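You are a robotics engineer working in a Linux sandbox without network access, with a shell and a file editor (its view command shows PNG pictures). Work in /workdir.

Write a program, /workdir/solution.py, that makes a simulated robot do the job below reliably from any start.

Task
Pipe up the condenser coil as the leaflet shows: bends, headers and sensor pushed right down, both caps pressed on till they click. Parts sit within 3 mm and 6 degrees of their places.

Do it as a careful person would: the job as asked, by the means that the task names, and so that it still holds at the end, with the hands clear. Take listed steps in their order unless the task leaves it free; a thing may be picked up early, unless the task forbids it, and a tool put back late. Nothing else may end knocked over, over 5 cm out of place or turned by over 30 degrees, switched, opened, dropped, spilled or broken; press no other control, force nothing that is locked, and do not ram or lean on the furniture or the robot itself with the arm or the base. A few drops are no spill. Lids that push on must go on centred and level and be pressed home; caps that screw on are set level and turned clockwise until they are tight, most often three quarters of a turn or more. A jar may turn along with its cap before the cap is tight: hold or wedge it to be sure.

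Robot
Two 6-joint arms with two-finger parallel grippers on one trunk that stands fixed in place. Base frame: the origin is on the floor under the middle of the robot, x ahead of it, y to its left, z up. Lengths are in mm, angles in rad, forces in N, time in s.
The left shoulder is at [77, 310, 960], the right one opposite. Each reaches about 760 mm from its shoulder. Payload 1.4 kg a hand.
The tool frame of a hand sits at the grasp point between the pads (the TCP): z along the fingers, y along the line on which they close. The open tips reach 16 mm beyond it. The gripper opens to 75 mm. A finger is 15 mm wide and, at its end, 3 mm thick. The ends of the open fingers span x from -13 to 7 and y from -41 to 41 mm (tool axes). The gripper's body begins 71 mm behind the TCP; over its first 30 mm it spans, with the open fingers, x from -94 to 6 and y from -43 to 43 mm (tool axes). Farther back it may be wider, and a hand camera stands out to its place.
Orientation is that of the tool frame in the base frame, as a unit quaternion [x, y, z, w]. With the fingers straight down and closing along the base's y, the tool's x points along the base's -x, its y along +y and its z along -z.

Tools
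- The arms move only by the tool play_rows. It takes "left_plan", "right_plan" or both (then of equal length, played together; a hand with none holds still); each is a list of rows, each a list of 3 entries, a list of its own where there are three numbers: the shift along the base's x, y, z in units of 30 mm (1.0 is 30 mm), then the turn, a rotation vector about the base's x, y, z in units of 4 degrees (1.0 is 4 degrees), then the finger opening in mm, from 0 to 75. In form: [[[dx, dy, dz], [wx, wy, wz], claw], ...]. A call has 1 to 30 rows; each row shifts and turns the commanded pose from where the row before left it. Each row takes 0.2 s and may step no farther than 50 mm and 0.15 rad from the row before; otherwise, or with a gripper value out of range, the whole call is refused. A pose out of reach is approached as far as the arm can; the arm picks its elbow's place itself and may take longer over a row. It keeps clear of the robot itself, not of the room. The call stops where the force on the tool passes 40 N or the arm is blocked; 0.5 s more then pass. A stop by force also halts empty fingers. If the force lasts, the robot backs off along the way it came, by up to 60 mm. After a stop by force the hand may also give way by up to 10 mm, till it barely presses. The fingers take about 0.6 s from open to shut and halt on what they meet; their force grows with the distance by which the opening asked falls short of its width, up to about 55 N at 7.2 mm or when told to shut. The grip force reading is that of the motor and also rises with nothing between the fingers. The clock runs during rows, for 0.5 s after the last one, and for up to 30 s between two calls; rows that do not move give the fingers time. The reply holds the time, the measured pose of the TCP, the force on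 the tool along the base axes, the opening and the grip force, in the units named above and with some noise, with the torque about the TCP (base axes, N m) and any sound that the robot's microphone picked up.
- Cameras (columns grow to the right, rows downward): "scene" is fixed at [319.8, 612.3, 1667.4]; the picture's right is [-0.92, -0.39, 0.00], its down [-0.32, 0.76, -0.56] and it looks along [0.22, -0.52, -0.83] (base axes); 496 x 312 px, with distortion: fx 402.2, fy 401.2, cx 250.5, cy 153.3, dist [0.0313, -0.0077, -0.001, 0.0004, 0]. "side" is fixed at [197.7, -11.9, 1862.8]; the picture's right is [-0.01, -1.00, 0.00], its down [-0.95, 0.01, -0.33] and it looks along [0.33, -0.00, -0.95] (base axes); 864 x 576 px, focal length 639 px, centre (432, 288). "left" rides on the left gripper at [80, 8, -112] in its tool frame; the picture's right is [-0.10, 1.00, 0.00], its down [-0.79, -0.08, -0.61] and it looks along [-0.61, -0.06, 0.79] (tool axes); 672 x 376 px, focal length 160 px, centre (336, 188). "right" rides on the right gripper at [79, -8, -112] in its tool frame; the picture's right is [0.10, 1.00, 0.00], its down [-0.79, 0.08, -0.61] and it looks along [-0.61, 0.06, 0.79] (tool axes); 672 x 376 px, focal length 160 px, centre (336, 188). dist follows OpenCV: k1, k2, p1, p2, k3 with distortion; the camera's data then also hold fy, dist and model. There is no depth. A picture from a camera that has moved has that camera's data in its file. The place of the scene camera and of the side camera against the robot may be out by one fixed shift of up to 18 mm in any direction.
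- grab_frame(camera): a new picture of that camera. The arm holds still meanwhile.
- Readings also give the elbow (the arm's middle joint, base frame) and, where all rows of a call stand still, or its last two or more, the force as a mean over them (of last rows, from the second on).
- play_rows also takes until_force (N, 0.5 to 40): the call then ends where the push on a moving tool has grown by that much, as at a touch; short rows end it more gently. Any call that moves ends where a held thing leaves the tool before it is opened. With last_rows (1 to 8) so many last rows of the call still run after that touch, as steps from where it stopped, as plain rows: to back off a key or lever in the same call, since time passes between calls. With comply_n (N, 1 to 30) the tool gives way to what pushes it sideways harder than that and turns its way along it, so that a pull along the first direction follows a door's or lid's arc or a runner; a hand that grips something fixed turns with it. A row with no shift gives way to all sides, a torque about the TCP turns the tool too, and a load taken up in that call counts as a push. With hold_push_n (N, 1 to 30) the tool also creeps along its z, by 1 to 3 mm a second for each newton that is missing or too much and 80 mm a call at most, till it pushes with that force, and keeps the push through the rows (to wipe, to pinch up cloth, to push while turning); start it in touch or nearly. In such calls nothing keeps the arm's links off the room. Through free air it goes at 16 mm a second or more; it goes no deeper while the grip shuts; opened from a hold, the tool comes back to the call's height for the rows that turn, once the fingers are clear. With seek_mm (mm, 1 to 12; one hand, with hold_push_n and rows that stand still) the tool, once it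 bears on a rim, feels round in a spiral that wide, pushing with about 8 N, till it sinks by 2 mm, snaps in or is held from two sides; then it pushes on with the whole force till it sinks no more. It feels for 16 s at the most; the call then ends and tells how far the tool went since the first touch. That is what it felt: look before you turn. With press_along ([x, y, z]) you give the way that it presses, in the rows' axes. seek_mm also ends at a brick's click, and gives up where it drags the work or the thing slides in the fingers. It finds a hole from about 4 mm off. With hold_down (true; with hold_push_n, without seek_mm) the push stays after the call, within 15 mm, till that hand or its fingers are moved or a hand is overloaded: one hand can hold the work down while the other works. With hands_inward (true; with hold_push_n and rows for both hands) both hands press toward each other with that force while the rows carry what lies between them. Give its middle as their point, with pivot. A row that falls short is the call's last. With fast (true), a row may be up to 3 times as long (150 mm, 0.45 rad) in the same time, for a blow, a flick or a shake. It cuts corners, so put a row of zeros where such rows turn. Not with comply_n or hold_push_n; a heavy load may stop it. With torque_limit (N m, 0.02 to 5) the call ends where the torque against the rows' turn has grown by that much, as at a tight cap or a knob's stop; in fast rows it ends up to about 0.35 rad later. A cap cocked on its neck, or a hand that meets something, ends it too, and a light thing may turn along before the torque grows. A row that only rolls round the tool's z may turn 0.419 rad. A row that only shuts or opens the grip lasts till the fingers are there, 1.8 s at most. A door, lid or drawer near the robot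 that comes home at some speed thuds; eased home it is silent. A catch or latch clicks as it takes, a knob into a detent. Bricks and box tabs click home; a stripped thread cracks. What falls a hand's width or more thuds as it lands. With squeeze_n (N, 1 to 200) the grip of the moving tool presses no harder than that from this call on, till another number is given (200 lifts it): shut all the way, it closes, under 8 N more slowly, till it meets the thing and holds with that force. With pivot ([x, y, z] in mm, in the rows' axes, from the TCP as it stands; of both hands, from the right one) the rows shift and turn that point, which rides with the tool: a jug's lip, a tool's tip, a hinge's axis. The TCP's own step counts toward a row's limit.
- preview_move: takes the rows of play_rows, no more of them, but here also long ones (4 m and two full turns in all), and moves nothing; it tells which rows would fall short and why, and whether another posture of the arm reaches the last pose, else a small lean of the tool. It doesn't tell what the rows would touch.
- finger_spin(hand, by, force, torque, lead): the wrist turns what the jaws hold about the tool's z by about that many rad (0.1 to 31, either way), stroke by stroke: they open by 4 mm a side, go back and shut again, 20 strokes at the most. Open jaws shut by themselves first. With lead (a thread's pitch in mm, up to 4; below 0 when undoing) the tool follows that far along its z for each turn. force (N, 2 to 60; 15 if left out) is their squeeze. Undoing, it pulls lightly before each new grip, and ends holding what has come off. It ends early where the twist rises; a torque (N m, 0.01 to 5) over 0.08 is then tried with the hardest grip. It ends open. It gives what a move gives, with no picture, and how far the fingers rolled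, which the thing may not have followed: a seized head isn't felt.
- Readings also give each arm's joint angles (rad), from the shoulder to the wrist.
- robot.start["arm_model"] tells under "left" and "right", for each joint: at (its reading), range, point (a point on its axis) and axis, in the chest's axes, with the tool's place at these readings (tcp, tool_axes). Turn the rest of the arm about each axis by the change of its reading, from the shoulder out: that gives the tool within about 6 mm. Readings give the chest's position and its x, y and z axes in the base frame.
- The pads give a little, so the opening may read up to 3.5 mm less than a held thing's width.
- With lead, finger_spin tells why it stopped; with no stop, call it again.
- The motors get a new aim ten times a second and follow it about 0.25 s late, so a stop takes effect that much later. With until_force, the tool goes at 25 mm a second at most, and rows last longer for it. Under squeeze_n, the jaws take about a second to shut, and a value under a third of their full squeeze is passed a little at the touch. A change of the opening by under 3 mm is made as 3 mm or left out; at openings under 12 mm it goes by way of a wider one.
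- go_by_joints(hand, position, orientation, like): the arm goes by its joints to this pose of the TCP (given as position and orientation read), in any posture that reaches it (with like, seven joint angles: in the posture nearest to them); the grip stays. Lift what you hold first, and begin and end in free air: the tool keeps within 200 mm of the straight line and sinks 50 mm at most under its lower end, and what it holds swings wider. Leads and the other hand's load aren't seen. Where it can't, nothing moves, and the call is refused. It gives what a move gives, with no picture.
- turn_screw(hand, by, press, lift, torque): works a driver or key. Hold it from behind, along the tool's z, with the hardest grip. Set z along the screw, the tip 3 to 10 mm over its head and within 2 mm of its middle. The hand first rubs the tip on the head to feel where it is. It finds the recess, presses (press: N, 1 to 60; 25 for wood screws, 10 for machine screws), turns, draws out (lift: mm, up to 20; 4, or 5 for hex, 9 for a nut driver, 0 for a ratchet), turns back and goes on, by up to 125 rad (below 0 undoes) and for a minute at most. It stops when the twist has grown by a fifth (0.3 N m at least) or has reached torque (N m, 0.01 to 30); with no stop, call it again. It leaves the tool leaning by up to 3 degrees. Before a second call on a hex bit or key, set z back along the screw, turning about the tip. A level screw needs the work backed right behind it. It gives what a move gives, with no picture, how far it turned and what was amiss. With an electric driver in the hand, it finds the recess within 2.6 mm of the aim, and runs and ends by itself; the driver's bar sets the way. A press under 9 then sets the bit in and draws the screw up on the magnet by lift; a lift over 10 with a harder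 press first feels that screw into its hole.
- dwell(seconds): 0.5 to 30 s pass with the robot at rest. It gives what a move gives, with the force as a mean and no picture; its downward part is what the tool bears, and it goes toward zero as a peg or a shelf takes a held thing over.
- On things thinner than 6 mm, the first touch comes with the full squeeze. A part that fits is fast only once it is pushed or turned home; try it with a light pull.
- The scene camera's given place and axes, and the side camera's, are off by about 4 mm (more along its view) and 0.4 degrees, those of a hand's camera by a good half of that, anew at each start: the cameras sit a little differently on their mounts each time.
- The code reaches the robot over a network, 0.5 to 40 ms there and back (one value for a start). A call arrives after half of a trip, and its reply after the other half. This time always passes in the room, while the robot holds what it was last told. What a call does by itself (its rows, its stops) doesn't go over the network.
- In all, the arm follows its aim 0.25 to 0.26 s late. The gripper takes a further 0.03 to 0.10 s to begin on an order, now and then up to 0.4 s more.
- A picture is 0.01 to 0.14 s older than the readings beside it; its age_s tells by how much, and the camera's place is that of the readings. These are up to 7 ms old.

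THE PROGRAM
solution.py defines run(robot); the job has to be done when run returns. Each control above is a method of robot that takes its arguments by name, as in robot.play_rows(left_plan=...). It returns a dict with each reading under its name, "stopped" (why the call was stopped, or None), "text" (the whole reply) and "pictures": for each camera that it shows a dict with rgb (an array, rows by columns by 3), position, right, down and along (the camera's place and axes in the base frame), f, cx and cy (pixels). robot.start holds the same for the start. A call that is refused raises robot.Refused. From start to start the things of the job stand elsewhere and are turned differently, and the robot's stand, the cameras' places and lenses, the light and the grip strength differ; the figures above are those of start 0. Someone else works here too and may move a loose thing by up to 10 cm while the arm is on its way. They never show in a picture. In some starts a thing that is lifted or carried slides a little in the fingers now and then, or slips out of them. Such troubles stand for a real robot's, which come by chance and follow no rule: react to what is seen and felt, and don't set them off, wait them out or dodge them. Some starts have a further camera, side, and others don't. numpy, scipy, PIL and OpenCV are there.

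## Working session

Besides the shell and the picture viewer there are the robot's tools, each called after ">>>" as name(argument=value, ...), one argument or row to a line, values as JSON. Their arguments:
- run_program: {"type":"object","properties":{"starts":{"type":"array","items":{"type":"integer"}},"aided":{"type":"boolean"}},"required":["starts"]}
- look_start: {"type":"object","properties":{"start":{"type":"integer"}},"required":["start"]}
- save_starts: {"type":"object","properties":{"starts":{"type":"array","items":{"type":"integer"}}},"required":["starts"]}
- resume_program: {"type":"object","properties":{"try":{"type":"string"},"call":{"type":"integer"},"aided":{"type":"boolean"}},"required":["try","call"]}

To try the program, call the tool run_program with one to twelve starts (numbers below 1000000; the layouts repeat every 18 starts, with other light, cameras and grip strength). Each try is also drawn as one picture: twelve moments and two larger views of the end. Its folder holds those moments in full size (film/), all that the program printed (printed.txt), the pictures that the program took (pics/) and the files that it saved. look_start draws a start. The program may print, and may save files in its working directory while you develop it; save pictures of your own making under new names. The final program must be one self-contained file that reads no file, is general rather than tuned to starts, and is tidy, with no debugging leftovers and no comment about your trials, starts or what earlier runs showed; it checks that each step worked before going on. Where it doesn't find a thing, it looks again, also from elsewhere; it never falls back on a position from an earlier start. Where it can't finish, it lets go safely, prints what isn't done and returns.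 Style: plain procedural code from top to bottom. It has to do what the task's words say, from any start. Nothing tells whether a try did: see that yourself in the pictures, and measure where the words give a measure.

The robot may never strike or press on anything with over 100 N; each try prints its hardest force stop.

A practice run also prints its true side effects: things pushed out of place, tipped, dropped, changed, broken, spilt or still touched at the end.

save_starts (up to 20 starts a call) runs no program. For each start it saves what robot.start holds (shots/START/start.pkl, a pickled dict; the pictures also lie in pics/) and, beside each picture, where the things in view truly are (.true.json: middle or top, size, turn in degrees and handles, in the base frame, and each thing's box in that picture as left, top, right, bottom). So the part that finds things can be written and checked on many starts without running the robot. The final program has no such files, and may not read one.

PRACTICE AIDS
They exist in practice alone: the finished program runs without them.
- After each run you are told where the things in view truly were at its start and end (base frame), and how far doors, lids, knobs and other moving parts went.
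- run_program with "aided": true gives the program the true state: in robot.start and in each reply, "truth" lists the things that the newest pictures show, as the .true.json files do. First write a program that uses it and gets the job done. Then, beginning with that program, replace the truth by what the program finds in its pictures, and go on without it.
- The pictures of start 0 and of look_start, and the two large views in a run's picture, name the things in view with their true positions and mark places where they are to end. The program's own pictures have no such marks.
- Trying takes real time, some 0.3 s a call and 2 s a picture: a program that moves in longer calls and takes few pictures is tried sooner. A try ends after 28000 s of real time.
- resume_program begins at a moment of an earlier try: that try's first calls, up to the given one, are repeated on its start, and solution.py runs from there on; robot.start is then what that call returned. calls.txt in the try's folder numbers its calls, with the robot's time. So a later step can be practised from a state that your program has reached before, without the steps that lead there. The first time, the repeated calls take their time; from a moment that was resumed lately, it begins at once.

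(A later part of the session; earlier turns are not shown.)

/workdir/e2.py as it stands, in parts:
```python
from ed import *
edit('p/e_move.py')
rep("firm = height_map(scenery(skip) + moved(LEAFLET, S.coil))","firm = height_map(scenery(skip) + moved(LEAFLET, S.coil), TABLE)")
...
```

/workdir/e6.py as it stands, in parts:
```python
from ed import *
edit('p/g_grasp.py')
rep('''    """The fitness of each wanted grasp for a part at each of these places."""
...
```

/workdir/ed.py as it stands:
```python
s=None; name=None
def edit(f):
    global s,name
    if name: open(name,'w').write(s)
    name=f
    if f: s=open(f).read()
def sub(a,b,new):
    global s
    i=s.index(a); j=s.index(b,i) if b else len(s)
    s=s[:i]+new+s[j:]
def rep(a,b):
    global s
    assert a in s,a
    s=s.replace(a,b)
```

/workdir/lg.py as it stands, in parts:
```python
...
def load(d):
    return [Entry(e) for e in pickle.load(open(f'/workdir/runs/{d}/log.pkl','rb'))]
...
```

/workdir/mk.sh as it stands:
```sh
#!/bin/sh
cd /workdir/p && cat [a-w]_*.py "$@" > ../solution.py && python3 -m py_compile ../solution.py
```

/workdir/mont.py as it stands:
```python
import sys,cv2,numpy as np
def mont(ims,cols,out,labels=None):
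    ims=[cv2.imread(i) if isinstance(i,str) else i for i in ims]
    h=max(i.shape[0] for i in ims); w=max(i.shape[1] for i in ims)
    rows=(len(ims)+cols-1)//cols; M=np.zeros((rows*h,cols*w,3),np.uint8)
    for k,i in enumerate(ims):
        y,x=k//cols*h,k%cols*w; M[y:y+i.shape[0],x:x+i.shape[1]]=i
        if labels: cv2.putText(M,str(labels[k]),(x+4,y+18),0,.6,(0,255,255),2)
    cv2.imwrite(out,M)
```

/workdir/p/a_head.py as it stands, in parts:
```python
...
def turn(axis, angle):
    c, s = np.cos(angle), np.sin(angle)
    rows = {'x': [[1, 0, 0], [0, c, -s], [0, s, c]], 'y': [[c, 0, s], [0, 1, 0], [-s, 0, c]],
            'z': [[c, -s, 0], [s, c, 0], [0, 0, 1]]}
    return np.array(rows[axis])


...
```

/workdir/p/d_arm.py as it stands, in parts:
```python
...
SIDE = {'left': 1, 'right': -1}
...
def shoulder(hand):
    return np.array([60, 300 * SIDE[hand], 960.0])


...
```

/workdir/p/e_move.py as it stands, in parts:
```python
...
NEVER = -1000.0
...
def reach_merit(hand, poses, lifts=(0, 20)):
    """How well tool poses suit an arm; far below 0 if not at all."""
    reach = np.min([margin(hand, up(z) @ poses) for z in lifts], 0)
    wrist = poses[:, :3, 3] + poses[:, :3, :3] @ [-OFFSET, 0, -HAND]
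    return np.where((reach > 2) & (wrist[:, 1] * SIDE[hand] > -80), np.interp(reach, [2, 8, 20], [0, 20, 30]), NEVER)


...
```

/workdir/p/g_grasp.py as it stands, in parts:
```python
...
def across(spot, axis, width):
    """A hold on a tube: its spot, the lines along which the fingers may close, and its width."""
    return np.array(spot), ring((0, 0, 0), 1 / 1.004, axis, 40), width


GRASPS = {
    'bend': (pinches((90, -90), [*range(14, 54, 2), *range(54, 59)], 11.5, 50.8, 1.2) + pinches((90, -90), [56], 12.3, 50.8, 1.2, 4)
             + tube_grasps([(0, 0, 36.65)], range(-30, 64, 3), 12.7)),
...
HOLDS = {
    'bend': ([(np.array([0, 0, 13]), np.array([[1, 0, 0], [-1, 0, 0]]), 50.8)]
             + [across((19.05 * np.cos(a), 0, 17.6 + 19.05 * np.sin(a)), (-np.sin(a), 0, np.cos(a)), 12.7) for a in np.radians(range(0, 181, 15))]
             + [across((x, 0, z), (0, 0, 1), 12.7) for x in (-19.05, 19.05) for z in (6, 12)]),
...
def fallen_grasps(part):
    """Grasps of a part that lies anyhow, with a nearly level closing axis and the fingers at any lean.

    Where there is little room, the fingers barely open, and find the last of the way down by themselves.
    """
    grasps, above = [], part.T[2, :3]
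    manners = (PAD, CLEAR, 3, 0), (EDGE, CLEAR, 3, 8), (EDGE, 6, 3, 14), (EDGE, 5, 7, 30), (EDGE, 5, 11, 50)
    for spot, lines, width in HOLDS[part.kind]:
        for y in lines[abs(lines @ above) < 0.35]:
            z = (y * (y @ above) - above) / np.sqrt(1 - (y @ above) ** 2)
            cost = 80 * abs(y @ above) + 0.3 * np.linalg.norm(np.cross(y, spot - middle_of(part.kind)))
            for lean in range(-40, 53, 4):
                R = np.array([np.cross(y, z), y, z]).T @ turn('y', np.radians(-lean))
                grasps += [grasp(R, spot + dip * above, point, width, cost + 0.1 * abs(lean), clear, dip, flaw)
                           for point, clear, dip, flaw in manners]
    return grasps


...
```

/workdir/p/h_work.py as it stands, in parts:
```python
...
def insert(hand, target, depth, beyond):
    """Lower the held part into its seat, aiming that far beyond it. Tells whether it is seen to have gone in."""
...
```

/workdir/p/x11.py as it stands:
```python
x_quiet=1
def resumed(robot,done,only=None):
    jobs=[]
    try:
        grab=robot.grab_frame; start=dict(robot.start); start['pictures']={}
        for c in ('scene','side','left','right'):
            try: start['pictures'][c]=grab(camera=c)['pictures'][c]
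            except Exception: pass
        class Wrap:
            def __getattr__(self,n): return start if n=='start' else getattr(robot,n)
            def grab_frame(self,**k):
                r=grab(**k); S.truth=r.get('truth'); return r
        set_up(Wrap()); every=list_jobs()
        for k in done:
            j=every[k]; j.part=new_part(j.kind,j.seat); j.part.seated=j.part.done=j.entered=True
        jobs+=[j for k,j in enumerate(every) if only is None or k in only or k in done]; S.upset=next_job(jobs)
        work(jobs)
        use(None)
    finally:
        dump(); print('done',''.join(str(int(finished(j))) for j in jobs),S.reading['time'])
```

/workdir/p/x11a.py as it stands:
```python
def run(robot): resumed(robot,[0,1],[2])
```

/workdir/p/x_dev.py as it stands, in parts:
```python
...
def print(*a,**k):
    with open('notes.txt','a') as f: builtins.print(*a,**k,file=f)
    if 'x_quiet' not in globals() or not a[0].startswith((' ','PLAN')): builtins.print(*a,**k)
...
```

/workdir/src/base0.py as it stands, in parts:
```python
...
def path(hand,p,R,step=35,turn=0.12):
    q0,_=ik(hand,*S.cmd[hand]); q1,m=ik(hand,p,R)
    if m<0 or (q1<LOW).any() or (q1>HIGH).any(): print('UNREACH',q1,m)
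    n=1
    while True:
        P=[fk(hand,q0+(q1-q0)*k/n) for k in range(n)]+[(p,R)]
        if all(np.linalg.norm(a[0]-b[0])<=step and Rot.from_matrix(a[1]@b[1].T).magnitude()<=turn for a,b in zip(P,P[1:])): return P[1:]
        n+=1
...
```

View /workdir/runs/032_start219/film.png

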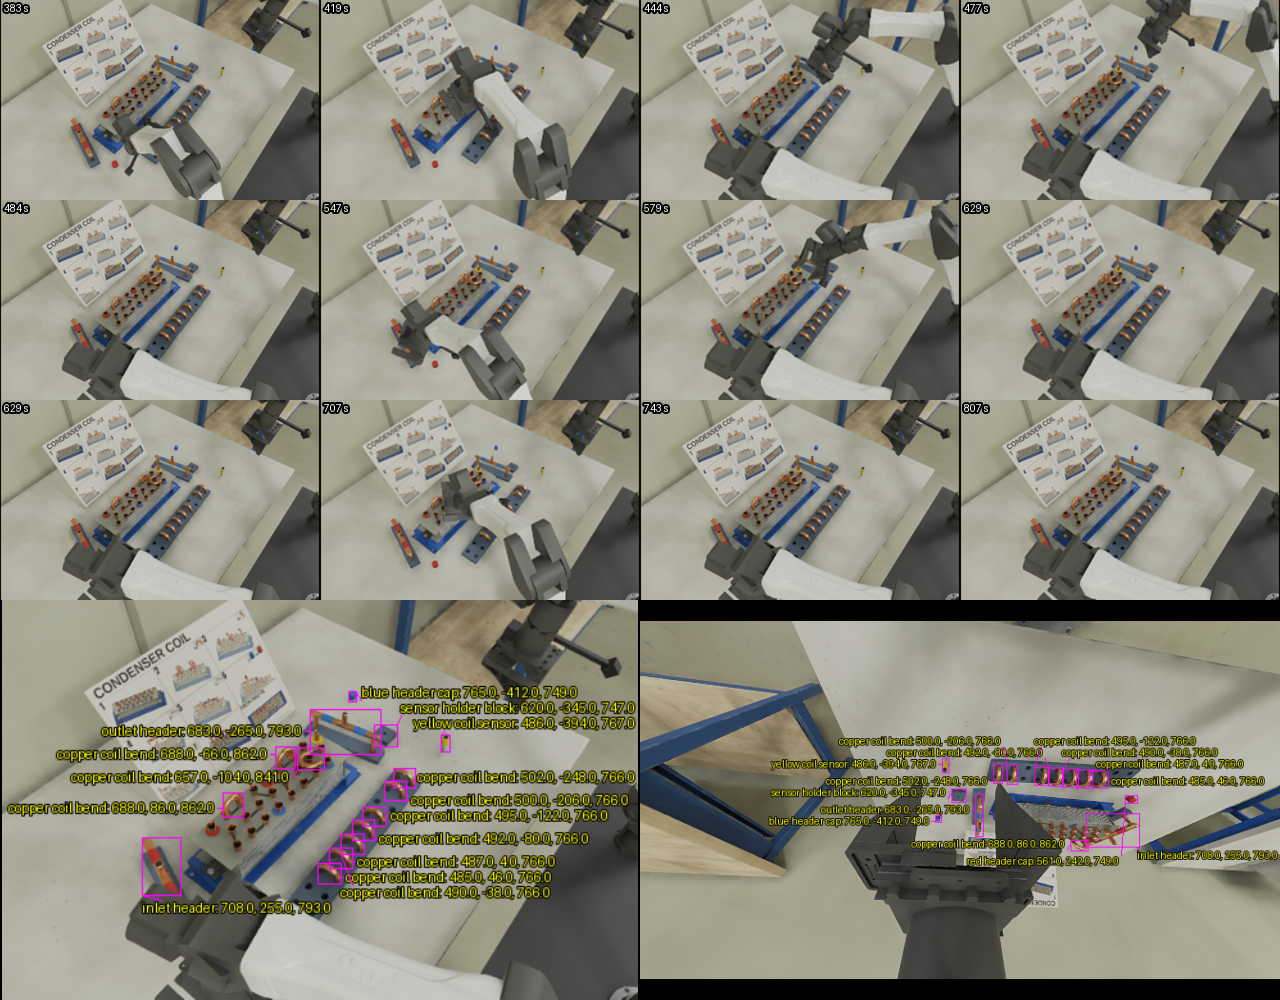

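```bash
cd /workdir; cat > /tmp/e.py <<'EOF'
import sys; sys.path.insert(0,'/workdir')
from ed import *
edit('p/g_grasp.py')
sub("    'bend': ([(np.array([0, 0, 13])","             + [across((19.05","""    'bend': ([spanning((0, 0, 13), 0, 50.8)] + [spanning((-2.3 * s, 0, 16), a * s, 55.5) for s in (1, -1) for a in (25, 30, 35, 40, 45)]
""")
rep("""GRASPS = {
    'bend'""","""def spanning(spot, slant, width):
    \"\"\"A hold round the whole of a bend: on both legs, or slanting from one foot to the far shoulder.\"\"\"
    return np.array(spot), np.outer((1, -1), turn('y', np.radians(-slant))[:, 0]), width


GRASPS = {
    'bend'""")
edit(None)
EOF
python3 /tmp/e.py; (timeout 570 python3 t48.py 3 14 > /tmp/a1.txt 2>&1 & timeout 570 python3 t48.py 12 14 > /tmp/a2.txt 2>&1; wait); cat /tmp/a1.txt /tmp/a2.txt | cut -c1-190
```

```text
0 [ 31. -84. -12.] feet to -29 4s NONE
5 [-34. -82. -12.] feet to -52 4s PLAN 0s VIA bend right -112 [ 644. -114.  842.] lean 90 tilt 44 cant 0 55.5 60.5 margin [26. 26.] gap [0. 0.] sight 1.0
2 [ -7.  43. -12.] feet to 4 4s PLAN 0s VIA bend left -112 [679.  30. 842.] lean 90 tilt 48 cant 0 12.7 17.7 margin [29. 29.] gap [0. 0.] sight 1.0
3 [-40. 143. -12.] feet to 12 3s PLAN 0s VIA bend left 37 [646. 133. 842.] lean 90 tilt 36 cant 0 55.5 71.5 margin [39. 39.] gap [2. 2.] sight 1.0
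0 [ 35. -90. -12.] feet to 146 4s NONE
1 [ -40. -123.  -12.] feet to 11 4s PLAN 0s VIA bend right 31 [ 646. -132.  842.] lean 90 tilt 40 cant 0 12.7 17.7 margin [62. 62.] gap [0. 0.] sight 1.0
3 [-40. -85. -12.] feet to -6 4s PLAN 0s VIA bend right -60 [ 646. -101.  842.] lean 90 tilt 36 cant 0 55.5 60.5 margin [27. 27.] gap [0. 0.] sight 1.0
6 [ 29. -12. -12.] feet to 37 4s NONE
6 [-30. 146. -12.] feet to -169 3s PLAN 0s VIA bend left 37 [612. 128. 842.] lean 90 tilt 36 cant 0 55.5 71.5 margin [39. 39.] gap [2. 2.] sight 1.0
5 [  30. -128.  -12.] feet to 111 4s NONE
5 [ 34.  -8. -12.] feet to 179 5s PLAN 0s VIA bend right -172 [676. -22. 842.] lean 90 tilt 52 cant 0 12.7 17.7 margin [9. 9.] gap [0. 0.] sight 1.0
1 [ 37. -44. -12.] feet to -133 4s NONE
2 [-36.  -5. -12.] feet to -5 3s PLAN 0s VIA bend left 35 [650. -21. 842.] lean 90 tilt 48 cant 0 55.5 71.5 margin [32. 32.] gap [2. 2.] sight 1.0
4 [  5. 130. -12.] feet to -168 4s PLAN 0s VIA bend left -44 [585. 171. 842.] lean 90 tilt 28 cant 0 12.7 18.7 margin [43. 43.] gap [0. 0.] sight 1.0
1 [ -34. -125.  -12.] feet to -19 4s PLAN 0s VIA bend right -38 [588. -87. 842.] lean 90 tilt 32 cant 0 55.5 71.5 margin [57. 57.] gap [0. 0.] sight 1.0
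3 [ 37.  30. -12.] feet to 180 4s PLAN 0s VIA bend left -116 [616.  76. 842.] lean 90 tilt 44 cant 0 12.7 17.7 margin [46. 46.] gap [0. 0.] sight 1.0
6 [-26.  28. -12.] feet to -176 4s PLAN 0s VIA bend left -111 [553.  73. 842.] lean 90 tilt 36 cant 0 55.5 60.5 margin [28. 28.] gap [0. 0.] sight 1.0
6 [   1. -145.  -12.] feet to 162 4s PLAN 0s VIA bend right -38 [581. -92. 842.] lean 90 tilt 28 cant 0 55.5 71.5 margin [27. 27.] gap [0. 0.] sight 1.0
6 [ 40.  -5. -12.] feet to -171 4s PLAN 0s VIA bend left -111 [619.  38. 842.] lean 90 tilt 44 cant 0 55.5 60.5 margin [38. 38.] gap [0. 0.] sight 1.0
6 [ 38.  -8. -12.] feet to -163 4s PLAN 0s VIA bend left -111 [618.  31. 842.] lean 90 tilt 44 cant 0 55.5 60.5 margin [38. 38.] gap [0. 0.] sight 1.0
6 [   7. -155.  -12.] feet to 137 4s PLAN 0s VIA bend right -43 [592. -93. 842.] lean 90 tilt 28 cant 0 12.7 28.7 margin [17. 17.] gap [0. 0.] sight 1.0
3 [-30.  28. -12.] feet to 136 4s PLAN 0s VIA bend left -63 [555.  89. 842.] lean 90 tilt 49 cant 9 12.7 18.7 margin [60. 60.] gap [0. 0.] sight 1.0
4 [ -11. -145.  -12.] feet to 8 4s PLAN 0s VIA bend right 7 [612. -96. 842.] lean 90 tilt 40 cant 18 12.7 17.7 margin [68. 68.] gap [0. 0.] sight 1.0
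3 [  6. -24. -12.] feet to -135 5s PLAN 0s VIA bend left -110 [591.   7. 842.] lean 90 tilt 40 cant 0 12.7 17.7 margin [40. 40.] gap [0. 0.] sight 1.0
5 [  -3. -137.  -12.] feet to -78 5s PLAN 0s VIA bend right -109 [ 602. -112.  842.] lean 90 tilt 32 cant 0 12.7 17.7 margin [43. 43.] gap [0. 0.] sight 1.0
5 [ -33. -116.  -12.] feet to -69 4s PLAN 0s VIA bend right -62 [576. -91. 842.] lean 90 tilt 36 cant 0 55.5 71.5 margin [9. 9.] gap [0. 0.] sight 1.0
4 [  3. 118. -12.] feet to 89 4s NONE
```

```bash
cd /workdir; sed -i 's/(EDGE, 5, 7, 30), (EDGE, 5, 11, 50)/(EDGE, 5, 7, 30), (EDGE, 5, 11, 50), (EDGE, 5, 14, 70)/' p/g_grasp.py; ./mk.sh x_dev.py x11.py x11a.py
```

```text
(no output)
```

>>> resume_program(
  try="029_start219",
  call=134,
  aided=true,
)

```text
start 219: the program ran to its end; ended at 594 s after 89 calls; force stops 0; side effects: none; picture: runs/033_start219/film.png
truly, at the start (base frame, mm): copper coil bend middle [482.0, 182.0, 761.0], turned 100.0 degrees; copper coil bend middle [482.0, 87.0, 766.0], turned 3.0 degrees; copper coil bend middle [485.0, 46.0, 766.0], turned 3.0 degrees; copper coil bend middle [487.0, 4.0, 766.0], turned 3.0 degrees; copper coil bend middle [490.0, -38.0, 766.0], turned 3.0 degrees; copper coil bend middle [492.0, -80.0, 766.0], turned 3.0 degrees; copper coil bend middle [495.0, -122.0, 766.0], turned 3.0 degrees; copper coil bend middle [497.0, -164.0, 766.0], turned 3.0 degrees; copper coil bend middle [500.0, -206.0, 766.0], turned 3.0 degrees; copper coil bend middle [502.0, -248.0, 766.0], turned 3.0 degrees; inlet header middle [708.0, 255.0, 793.0], turned -20.0 degrees; outlet header middle [683.0, -265.0, 793.0], turned 9.0 degrees; yellow coil sensor middle [486.0, -394.0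, 767.0], turned -92.0 degrees; red header cap middle [561.0, 242.0, 749.0], turned -120.0 degrees; blue header cap middle [765.0, -412.0, 749.0], turned -10.0 degrees; bend holder block middle [491.0, -59.0, 747.0], turned -87.0 degrees
truly, at the end (base frame, mm): copper coil bend middle [688.0, 86.0, 862.0], turned -90.0 degrees; copper coil bend middle [548.0, 166.0, 746.0], turned 151.0 degrees; copper coil bend middle [655.0, 66.0, 862.0], turned 90.0 degrees; copper coil bend middle [487.0, 4.0, 766.0], turned 3.0 degrees; copper coil bend middle [490.0, -38.0, 766.0], turned 3.0 degrees; copper coil bend middle [492.0, -80.0, 766.0], turned 3.0 degrees; copper coil bend middle [495.0, -122.0, 766.0], turned 3.0 degrees; copper coil bend middle [688.0, -66.0, 862.0], turned -90.0 degrees; copper coil bend middle [500.0, -206.0, 766.0], turned 3.0 degrees; copper coil bend middle [502.0, -248.0, 766.0], turned 3.0 degrees; inlet header middle [708.0, 255.0, 793.0], turned -20.0 degrees; outlet header middle [683.0, -265.0, 793.0], turned 9.0 degrees; yellow coil sensor middle [486.0, -394.0, 767.0], turned -92.0 degrees; red header cap middle [561.0, 242.0, 749.0], turned -120.0 degrees; blue header cap middle [765.0, -412.0, 749.0], turned -10.0 degrees; sensor holder block middle [620.0, -345.0, 747.0], turned -90.0 degrees
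done 111 594.0
```

```bash
cd /workdir; cut -c1-200 runs/033_start219/notes.txt | head -30; python3 - <<'EOF'
from lg import *
for r in ('032_start219','033_start219'):
  L=load(r); last=None
  for e in L:
    tr=[(a['centre'],a['tilt']) for a in e['truth'] or [] if a['tilt']>5]
    if tr and tr!=last: builtins.print(r,e['time'],e['tag'],tr); last=tr
EOF
sed -n 128,140p runs/033_start219/calls.txt;
```

```text
    doubtful bend 0.4 0.18 [546.39 160.99 742.33]
    doubtful sensor 0.65 0.58 [ 473.81 -392.41  739.81]
    doubtful red cap 0.68 0.55 [549.86 243.75 741.22]
    survey [('bend', 1), ('red cap', 1)] inl 0.42 0.64 out 0.61 0.86 ben 0.57 0.75 ben 0.56 0.79 ben 0.55 0.76 ben 0.55 0.79 ben 0.54 0.81 ben 0.54 0.80 ben 0.51 0.82 blu 0.90 0.98 sen 0.66 0.76
    maybe bend 0.59 [534.83 161.77 750.86]
    stray bend 0.86 729 [548.81 184.83 744.99] [ 0.    1.   -0.03] flat 0.84 717
    maybe red cap 0.77 [547.62 240.97 755.23]
    stray red cap 0.64 350 [552.07 243.62 737.93] [-0.01 -0.01  1.  ] flat 0.61 329
PLAN 522s  bend left 87 [473.  46. 747.] lean 0 tilt 50 cant 0 50.8 66.8 margin [23. 24.] gap [4. 4.] sight 1.0
    found 0.79 135 [ 2.55  1.95 -1.1   0.01 -0.   -0.1 ]
    settle [0.91 1.61 2.23]
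    found 0.8 83 [ 0.47 -0.2  -0.49  0.02  0.02 -0.07]
    settle [-0.43 -0.55  0.04]
    found 0.65 71 [-0.09 -0.99 -1.05  0.02  0.01 -0.06]
    aside [ 0.63 -0.32  1.1 ]
    grip 49.3 50.8
    lifted [ 0.52  0.24 -1.21]
    held True [ 0.66  2.47 -0.16] 0.87 203 [-0.4  -0.38 -0.13  0.59 -0.23 -0.18] 49.3
    aim [-1.73  0.57]
    settle [-0.27 -1.93 -0.42]
    held True [ 0.03  0.09 -0.9 ] 0.85 180 [-0.3  -0.22 -0.08  0.37 -0.48 -0.1 ] 49.3
    hover [-0.87 -4.13  9.87] [-0.09 -0.44] 4.25
    settle [0.87 1.32 1.75]
    settle [-0.53 -0.3  -1.73]
    held True [ 0.01 -0.25 -0.92] 0.88 161 [-0.22 -0.11  0.01  0.48 -0.78 -0.29] 49.3
    hover [-0.65 -0.64 -1.6 ] [ 0.15 -0.33] 1.02
    sunk [-0.45 -0.23  6.06] [-0.23  0.09]
    sunk [0.11 0.71 1.29] [-0.55  0.05]
    held True [-0.07 -0.6  -0.66] 0.8 100 [-0.36 -0.   -0.11  0.21 -0.03 -0.27] 49.3
    centred [ 0.67 -0.08  1.95] [-0.8   0.94] 0.69
032_start219 405.9 s [([657.0, -104.0, 841.0], 91)]
033_start219 406.3 s [([548.0, 166.0, 746.0], 91)]
128 375.9 s play_rows
129 376.0 s grab_frame
130 377.7 s play_rows
131 383.3 s play_rows
132 388.8 s play_rows
133 395.1 s play_rows
134 396.3 s play_rows
135 396.3 s grab_frame
136 396.3 s grab_frame
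137 396.4 s grab_frame
138 396.4 s grab_frame
139 401.9 s play_rows
140 402.7 s play_rows
```

```bash
cd /workdir; awk '/^PLAN.*inlet/{c++} c>=1 && c<=2' runs/029_start222/notes.txt | cut -c1-200 | head -60; for r in 216 218 221 222 228 223; do echo == $r; grep -c "^PLAN" runs/029_start$r/notes.txt; grep -E "wiggled|lack|slid.*True|nudged|thrust|STOP|stroke" runs/029_start$r/notes.txt | cut -c1-120 | tr '\n' ';' | sed 's/   */ /g'; echo; done
```

```text
PLAN 822s  inlet header left 46 [762. 279. 746.] lean 0 tilt 64 cant 0 15.8 margin [52.  9.] gap [ 4. 12.] sight 1.0
    found 0.94 459 [ 3.69  0.15 -0.52  0.19 -0.44  0.4 ]
    settle [ 0.1  -0.82 -1.27]
    found 0.84 563 [-0.26 -0.39 -0.28 -0.11  0.18 -0.11]
    settle [ 0.87 -0.47  0.23]
    found 0.77 566 [-0.36 -0.15 -0.5  -0.13  0.1  -0.08]
    aside [0.66 0.53 0.18]
    grip 15.0 15.8
inlet header: the grip does not suit the seat 850.4 []
    held True [0.11 0.2  0.08] 0.75 565 [0.13 0.13 0.19 0.18 0.6  0.28] 15.0
    rest 170.78 [370. 240. 740.] 0.0
    held False [0. 0. 0.] 0.78 529 [ 0.02  0.03  0.03  0.44 -0.    0.33] 15.0
    settle [-2.34  1.92 -3.39]
    settle [-3.23 -0.74 -1.04]
    settle [-0.91  0.55 -0.25]
    held False [0. 0. 0.] 0.8 549 [0.56 0.4  0.13 0.47 0.07 0.53] 15.0
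    stood [-3.63 -1.33  0.61] [0.77 0.49]
    survey [] inl 0.57 0.68 out 0.57 0.84 red 0.81 0.95 blu 0.91 0.97 sen 0.82 0.86
PLAN 941s  inlet header left 108 [367. 237. 740.] lean 0 tilt 56 cant 0 15.8 margin [51. 29.] gap [ 4. 12.] sight 1.0
    found 0.84 572 [-0.03 -0.17  3.93  0.07 -0.28 -0.15]
    settle [ 2.2  -1.34  4.91]
    settle [ 0.99  0.72 -0.5 ]
    found 0.78 510 [ 1.39  0.63 -1.38  0.08 -0.04  0.25]
    settle [-1.01 -0.37 -0.95]
    found 0.87 721 [-0.89  0.65 -0.97  0.03 -0.13 -0.02]
    aside [-0.65  0.11  1.3 ]
    grip 14.7 15.8
    held True [ 0.96 -0.79  0.05] 0.87 741 [ 0.78  1.27 -0.44  0.92 -0.14 -0.02] 14.7
    aim [-1.63  0.63]
    settle [ -4.96   1.93 -14.94]
    settle [-4.47  2.32 -7.78]
    settle [-0.69  0.09 -0.25]
    held True [ 1.05 -0.06  0.28] 0.88 740 [ 0.87  1.12 -0.39  0.66 -0.16  0.01] 14.7
    hover [-0.33  0.79  8.5 ] [-0.3  -0.31] 0.89
    settle [0.61 1.   1.09]
    settle [0.27 0.74 0.47]
    held True [ 1.09 -0.46  0.44] 0.89 702 [ 1.14  1.57 -0.29  0.89 -0.24  0.25] 14.7
    hover [-1.09  0.75 -0.1 ] [ 0.2  -0.26] 1.55
    sunk [ 0.37  0.45 11.44] [-0.61  0.22]
    sunk [-1.41  0.96  1.07] [-0.45  0.17]
    held True [-0.08 -0.98  0.05] 0.86 618 [ 1.32  1.66 -0.25  0.94 -0.27  0.79] 14.7
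    centred [-0.93  0.63  5.25] [-0.26 -0.  ] 1.85
    held True [ 0.12 -0.76  0.25] 0.85 588 [ 1.22  1.5  -0.28  0.93 -0.26  0.82] 14.7
    pushed [-1.08  0.52  0.88] [-0.02  0.04]
    seen inlet header 1 True 0.85 558 [0.01 0.01 0.51] [ 0.12 -0.02]
PLAN 1033s  outlet header right 98 [ 672. -255.  745.] lean 0 tilt 48 cant 0 12.7 margin [31. 41.] gap [ 6. 12.] sight 1.0
    found 0.86 428 [ 0.03  0.48  0.13  0.22 -0.06 -0.21]
    settle [-1.09 -0.94 -4.07]
    settle [1.84 1.52 5.13]
    settle [ 0.1  -1.67  0.99]
    found 0.9 596 [-0.07 -1.24  0.88  0.09 -0.07 -0.06]
    settle [ 0.78 -1.53  3.37]
    settle [0.26 0.81 3.6 ]
    settle [0.08 0.63 1.38]
    found 0.88 656 [-0.07  1.09 -0.1   0.01 -0.17 -0.04]
    aside [1.67 0.26 0.19]
    grip 11.7 12.7
    held True [1.05 0.18 0.49] 0.79 401 [ 0.03 -0.03  0.03 -0.01 -0.06 -0.24] 11.7
    aim [-1.94 -0.92]
    settle [-4.41 -1.85 -6.88]
== 216
15
 wiggled [-0.86 -3.98 1.92] [0.98 0.48]; slid 0.78 54 True [ 0.03 -0.01 -6. ] [-0.1 -0.19 -0.02]; slid 0.73 85 True [-0.25 -0.11 -6.37] [-0.51 -0.46 0.77]; slid 0.77 110 True [ 0.05 -0.06 6.72] [ 0.78 -0. 0.01]; slid 0.75 91 True [-0.24 0.19 -6.79] [-1.01 0.43 -0.52]; wiggled [-0.56 -2.72 -0.61] [0.34 0.81]; slid 0.74 93 True [-0.26 -0.17 0.75] [ 0.15 0.2 -0.8 ]; stroke [ 763.12 -274.98] [-32.98 -1.17 -0. ] 32.04; stroke [ 740.83 -280.34] [-24.99 -0.72 -0. ] 11.65; stroke [ 723.83 -272.71] [-16.05 -10.17 -0. ] 12.35; thrust 16 [-0.77 2.37 -2.71] ['heard: snap']; wiggled [ 2.43 -1.61 14.45] [-0.34 0.14]; wiggled [-4.92 -7.5 8.67] [1.59 0.61]; thrust 16 [-3.84 1.5 -1.46] []; thrust 20 [-6.02 0.97 -2.87] ['heard: snap']; wiggled [-1.3 -2.1 14.85] [0.5 0.17]; nudged 2.37 [-1.5 -2.07 5.5 ]; nudged -0.57 [-1.1 0.69 -2.93]; thrust 12 [-0.56 -4.01 -1.78] [];
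== 218
16
 wiggled [-0.75 -0.26 3.49] [0.26 0.24]; slid 0.8 75 True [-0.36 0.45 -6.96] [0.36 0.35 0.02]; wiggled [0.41 1.34 5.99] [-0.77 -0.16]; wiggled [-1.76 1.37 5.81] [-0.18 -0.2 ]; wiggled [-2.7 -0.47 5.32] [0.16 0.49]; thrust 16 [-1.62 -1.07 -2.5 ] ['heard: snap']; thrust 16 [-1.17 -4.29 -0.76] []; thrust 20 [ 3.8 -3.89 -1.53] []; thrust 25 [ 0.28 -3.93 -2.38] ['heard: snap']; wiggled [-3.43 -2.5 10.28] [1.18 0.88]; nudged 2.58 [-0.86 -2.59 1.55]; nudged 0.61 [-1.39 1.83 -1.58]; thrust 12 [-3.1 -2.82 -1. ] [];
== 221
17
 slid 0.68 64 True [-0.19 0.21 -8.36] [-0.1 0.07 0.38]; slid 0.71 63 True [-0.2 -0.4 -7.5] [ 0.3 0.04 -0.12]; slid 0.79 103 True [-0.24 -0.2 -5.95] [-0.66 -0.46 -0.08]; stroke [793.44 339.71] [-32.29 6.81 -0. ] -26.9; stroke [764.57 347.97] [-17.06 8.36 -0. ] -6.1; stroke [ 776.17 -328.38] [-31.51 9.8 -0. ] 37.73; thrust 16 [-0.14 -3.34 -1.15] []; thrust 20 [ 1.72 -1.31 -1.5 ] []; thrust 25 [ 7.95 3.36 -2.49] ['heard: snap']; thrust 16 [-4.58 2.68 -2.85] ['heard: snap']; nudged 0.33 [ 1.18 -2.04 3.48]; nudged 1.48 [ 1.21 0.86 -2.78]; thrust 12 [-0.72 -2.03 -2.23] [];
== 222
16
 slid 0.68 69 True [-0.48 0.45 -8.91] [-0.18 0.74 0.65]; thrust 16 [-3.22 -3.92 -2.82] ['heard: snap']; thrust 16 [ 0.69 2.26 -3.27] ['heard: snap']; nudged 7.33 [-5.45 -4.93 6.19]; nudged 0.79 [-0.36 -0.81 3.33]; nudged 2.09 [ 0.18 3.12 -5.32]; thrust 12 [-0.78 -0.02 -3.54] [];
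== 228
16
 slid 0.72 46 True [ 0.3 -0.31 -2.57] [ 0.57 -0.27 0.08]; slid 0.65 87 True [-0.09 0.03 -8.62] [ 1.62 0.12 -1.04]; slid 0.72 104 True [-0.01 0.22 -6.58] [ 1.62 -0.04 -0.54]; stroke [ 775.69 -314.93] [-23.82 -22.84 -0. ] -31.2; stroke [ 751.99 -326.44] [-27.93 17.58 -0. ] -32.19; stroke [ 737.35 -307.89] [-24.22 -6.19 -0. ] -20.67; wiggled [-1.22 -2.5 5.28] [ 0.67 -0.33]; thrust 16 [-0.57 -1.82 -3.08] ['heard: snap']; thrust 16 [-3.47 2.42 -1.43] ['heard: snap']; nudged 0.81 [ 0.01 -1.36 4.58]; nudged 0.43 [-0.44 1.31 -4.54]; thrust 12 [-1.64 -2.8 -0.93] []; lack 0.0;
== 223
24
 wiggled [-2.7 -0.3 2.83] [0.94 0.13]; wiggled [-1.1 -0.38 9.15] [-0.42 -0.18]; wiggled [-1.38 0.28 4.91] [-0.05 -0.46]; slid 0.74 55 True [-0.13 -0.09 -5.22] [-0.45 -0.27 -0.18]; wiggled [-3.17 -0.6 6.42] [ 0.63 -0.38]; slid 0.84 74 True [-0.09 0.19 -8.04] [ 0.26 -0.22 -0.39]; slid 0.77 95 True [-0.25 0.14 -5.7 ] [ 0.91 -1.01 -0.09]; stroke [776.95 409.15] [-32.62 -4.97 -0. ] -11.34; stroke [750.76 408.7 ] [-32.6 -5.13 -0. ] -1.06; STOP stopped in row 10 (right hand): the force on the tool passed its limit at 50 N (the readings are from after th; STOP stopped in row 23 (right hand): the force on the tool passed its limit at 40 N (the readings are from after th; STOP stopped in row 8 (right hand): the force on the tool passed its limit at 40 N (the readings are from after the; STOP stopped in row 5 (right hand): the force on the tool passed its limit at 40 N (the readings are from after the; STOP stopped in row 25 (right hand): the force on the tool passed its limit at 40 N (the readings are from after th; thrust 16 [-0.65 4.13 -1.66] []; thrust 20 [ 2.03 3.07 -1.56] []; thrust 25 [-0.77 0.32 -2.69] ['heard: snap']; wiggled [-3.65 -2.09 8.76] [1.44 0.21]; nudged 2.5 [-2.17 -1.41 1.87]; nudged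 1.63 [-0.87 3. -0.32]; thrust 12 [-2.38 -1.56 -2.32] [];
```

```bash
cd /workdir; cat > /tmp/e.py <<'EOF'
import sys; sys.path.insert(0,'/workdir')
from ed import *
edit('p/e_move.py')
rep("np.where((reach > 2) & (wrist[:, 1] * SIDE[hand] > -80), np.interp(reach, [2, 8, 20], [0, 20, 30]), NEVER)",
    "np.where((reach > -1) & (wrist[:, 1] * SIDE[hand] > -80), np.interp(reach, [-1, 2, 8, 20], [-200, 0, 20, 30]), NEVER)")
edit(None)
EOF
python3 /tmp/e.py; grep -n "NEVER" p/[a-w]_*.py | cut -c1-210
```

```text
p/e_move.py:5:NEVER = -1000.0
p/e_move.py:77:    return np.where((reach > -1) & (wrist[:, 1] * SIDE[hand] > -80), np.interp(reach, [-1, 2, 8, 20], [-200, 0, 20, 30]), NEVER)
p/e_move.py:83:    ok = merit > NEVER
p/e_move.py:84:    merit[ok] += np.interp(clearance(maps, poses[ok], points), [-5, 0, 2, 4, 8], [NEVER, -25, 0, 15, 22])
p/f_survey.py:66:        if merit > NEVER / 2:
p/g_grasp.py:110:    merit, points = np.full(len(grasps), NEVER), gripper_points(40)
p/g_grasp.py:126:    merit = np.full((len(places), len(poses)), NEVER)
p/g_grasp.py:145:        taking = ratings(hand, kind, grasps, [part.T for part in parts], before, wish[hand] > NEVER / 2 if wish else True)
p/g_grasp.py:147:        merit = np.where((taking >= least) & (putting >= least), taking + putting, NEVER)
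p/g_grasp.py:153:    return best if best.merit > NEVER / 2 else None
p/g_grasp.py:170:        suits[hand] = np.where(worse >= least, worse - [g.cost / 2 for g in grasps], NEVER)
p/g_grasp.py:172:    if suits[hand].max() == NEVER:
p/g_grasp.py:197:                merit = np.where((leaving[k] > 0) | (aim == LAY), leaving[k], NEVER)
p/h_work.py:102:    if merit.max() < NEVER / 2:
p/h_work.py:253:    merit, T = max(options, key=lambda option: option[0], default=(NEVER, None))
p/h_work.py:255:    if merit < NEVER / 2:
p/i_rake.py:27:    return {side: np.where(by_stub & (side == hand), merit + 25 * in_view, NEVER) for side in SIDE}
p/i_rake.py:53:    best = max(options, key=lambda option: option[0], default=(NEVER,))
p/i_rake.py:54:    return best[1:] if best[0] > NEVER / 2 else None
```

```bash
cd /workdir; ls; wc -l p/*.py; cat mk.sh; cat p/x_dev.py p/x8.py
```

```text
__pycache__
coil0.json
crop.py
dev0.py
e1.py
e2.py
e3.py
e4.py
e5.py
e6.py
ed.py
kin0.py
ld.py
lg.py
mk.sh
mock.py
mont.py
notes.txt
p
p_old5
p_old6
p_old7
p_old8
pics
pl.py
plot.py
runs
shots
shp.py
solution.py
src
start0
t1.py
t10.py
t11.py
t12.py
t13.py
t14.py
t15.py
t16.py
t17.py
t18.py
t19.py
t2.py
t20.py
t21.py
t22.py
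t23.py
t24.py
t25.py
t26.py
t27.py
t28.py
t29.py
t3.py
t30.py
t31.py
t32.py
t33.py
t34.py
t35.py
t36.py
t37.py
t38.py
t39.py
t4.py
t40.py
t41.py
t42.py
t43.py
t44.py
t45.py
t46.py
t47.py
t48.py
t49.py
t5.py
t6.py
t7.py
t8.py
t9.py
v
    77 p/a_head.py
    89 p/b_shapes.py
   187 p/c_vision.py
   217 p/d_arm.py
   188 p/e_move.py
   303 p/f_survey.py
   204 p/g_grasp.py
   341 p/h_work.py
   101 p/i_rake.py
   136 p/k_job.py
   112 p/x1.py
     2 p/x10.py
    20 p/x11.py
     1 p/x11a.py
    21 p/x2.py
    52 p/x3.py
    58 p/x4.py
    21 p/x5.py
    65 p/x6.py
    10 p/x7.py
    16 p/x8.py
    33 p/x9.py
     1 p/x9a.py
    19 p/x_dev.py
    25 p/x_lib.py
  2299 total
#!/bin/sh
cd /workdir/p && cat [a-w]_*.py "$@" > ../solution.py && python3 -m py_compile ../solution.py
import pickle, time
np.set_printoptions(precision=2, suppress=True, linewidth=200)
LOG=[]
def deg(v): return np.r_[v[:3],np.degrees(v[3:])]
def keep(tag,v,**k):
    LOG.append(dict(tag=tag,T=v.T,rgb=cv2.imencode('.jpg',v.rgb.astype(np.uint8)[...,::-1],[1,97,cv2.IMWRITE_JPEG_SAMPLING_FACTOR,cv2.IMWRITE_JPEG_SAMPLING_FACTOR_444])[1],f=v.f,c=v.c,dist=v.dist,blind=v.blind,coil=S.coil,parts=[(p.kind,p.T) for p in S.parts],time=S.reading['time'],truth=getattr(S,'truth',None),**k))
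def dump(): pickle.dump(LOG,open('log.pkl','wb'))
def truth(name,near=None):
    t=[a for a in S.truth if name in a['name']]
    if near is not None: t=[min(t,key=lambda a:np.linalg.norm(np.array(a['centre'])-near))]
    return t
import builtins
def print(*a,**k):
    with open('notes.txt','a') as f: builtins.print(*a,**k,file=f)
    if 'x_quiet' not in globals() or not a[0].startswith((' ','PLAN')): builtins.print(*a,**k)
def note(*a): print('   ',*[round(float(x),2) if isinstance(x,(float,np.floating)) else x for x in a])
def say_plan(o):
    T=o.part.T@o.grasp.T; U=[t@o.grasp.T for t in o.targets] or [T]; pts=gripper_points(o.grasp.opening); U=U[fitness(o.hand,np.array(U),relief([o.part]),pts).argmax()]
    print('PLAN %.0fs'%S.reading['time'],'' if getattr(o,'direct',1) else 'VIA',o.part.kind,o.hand,round(o.merit),o.part.T[:3,3].round(),'lean',round(lean_of(o.part.T)),'tilt',round((180-lean_of(T))*np.sign(-T[2,0])),'cant',round(np.degrees(np.arcsin(T[2,1]))),o.grasp.width,o.grasp.opening,'margin',margin(o.hand,np.array([T,U])).round(),'gap',clearance(relief(taking=[o.part]),np.array([T,U]),pts),'sight %.1f'%in_sight(relief(taking=[o.part]),T[None],PAD)[0])
x_quiet=1
def run(robot):
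    jobs=[]
    try:
        grab=robot.grab_frame
        class Wrap:
            def __getattr__(self,n): return getattr(robot,n)
            def grab_frame(self,**k):
                r=grab(**k); S.truth=r.get('truth'); return r
        set_up(Wrap()); jobs=list_jobs(); S.upset=jobs[0]
        work(jobs)
        inspect(jobs)
        work(jobs)
        use(None)
    finally:
        dump(); print('done',''.join(str(int(finished(j))) for j in jobs),S.reading['time'])
```

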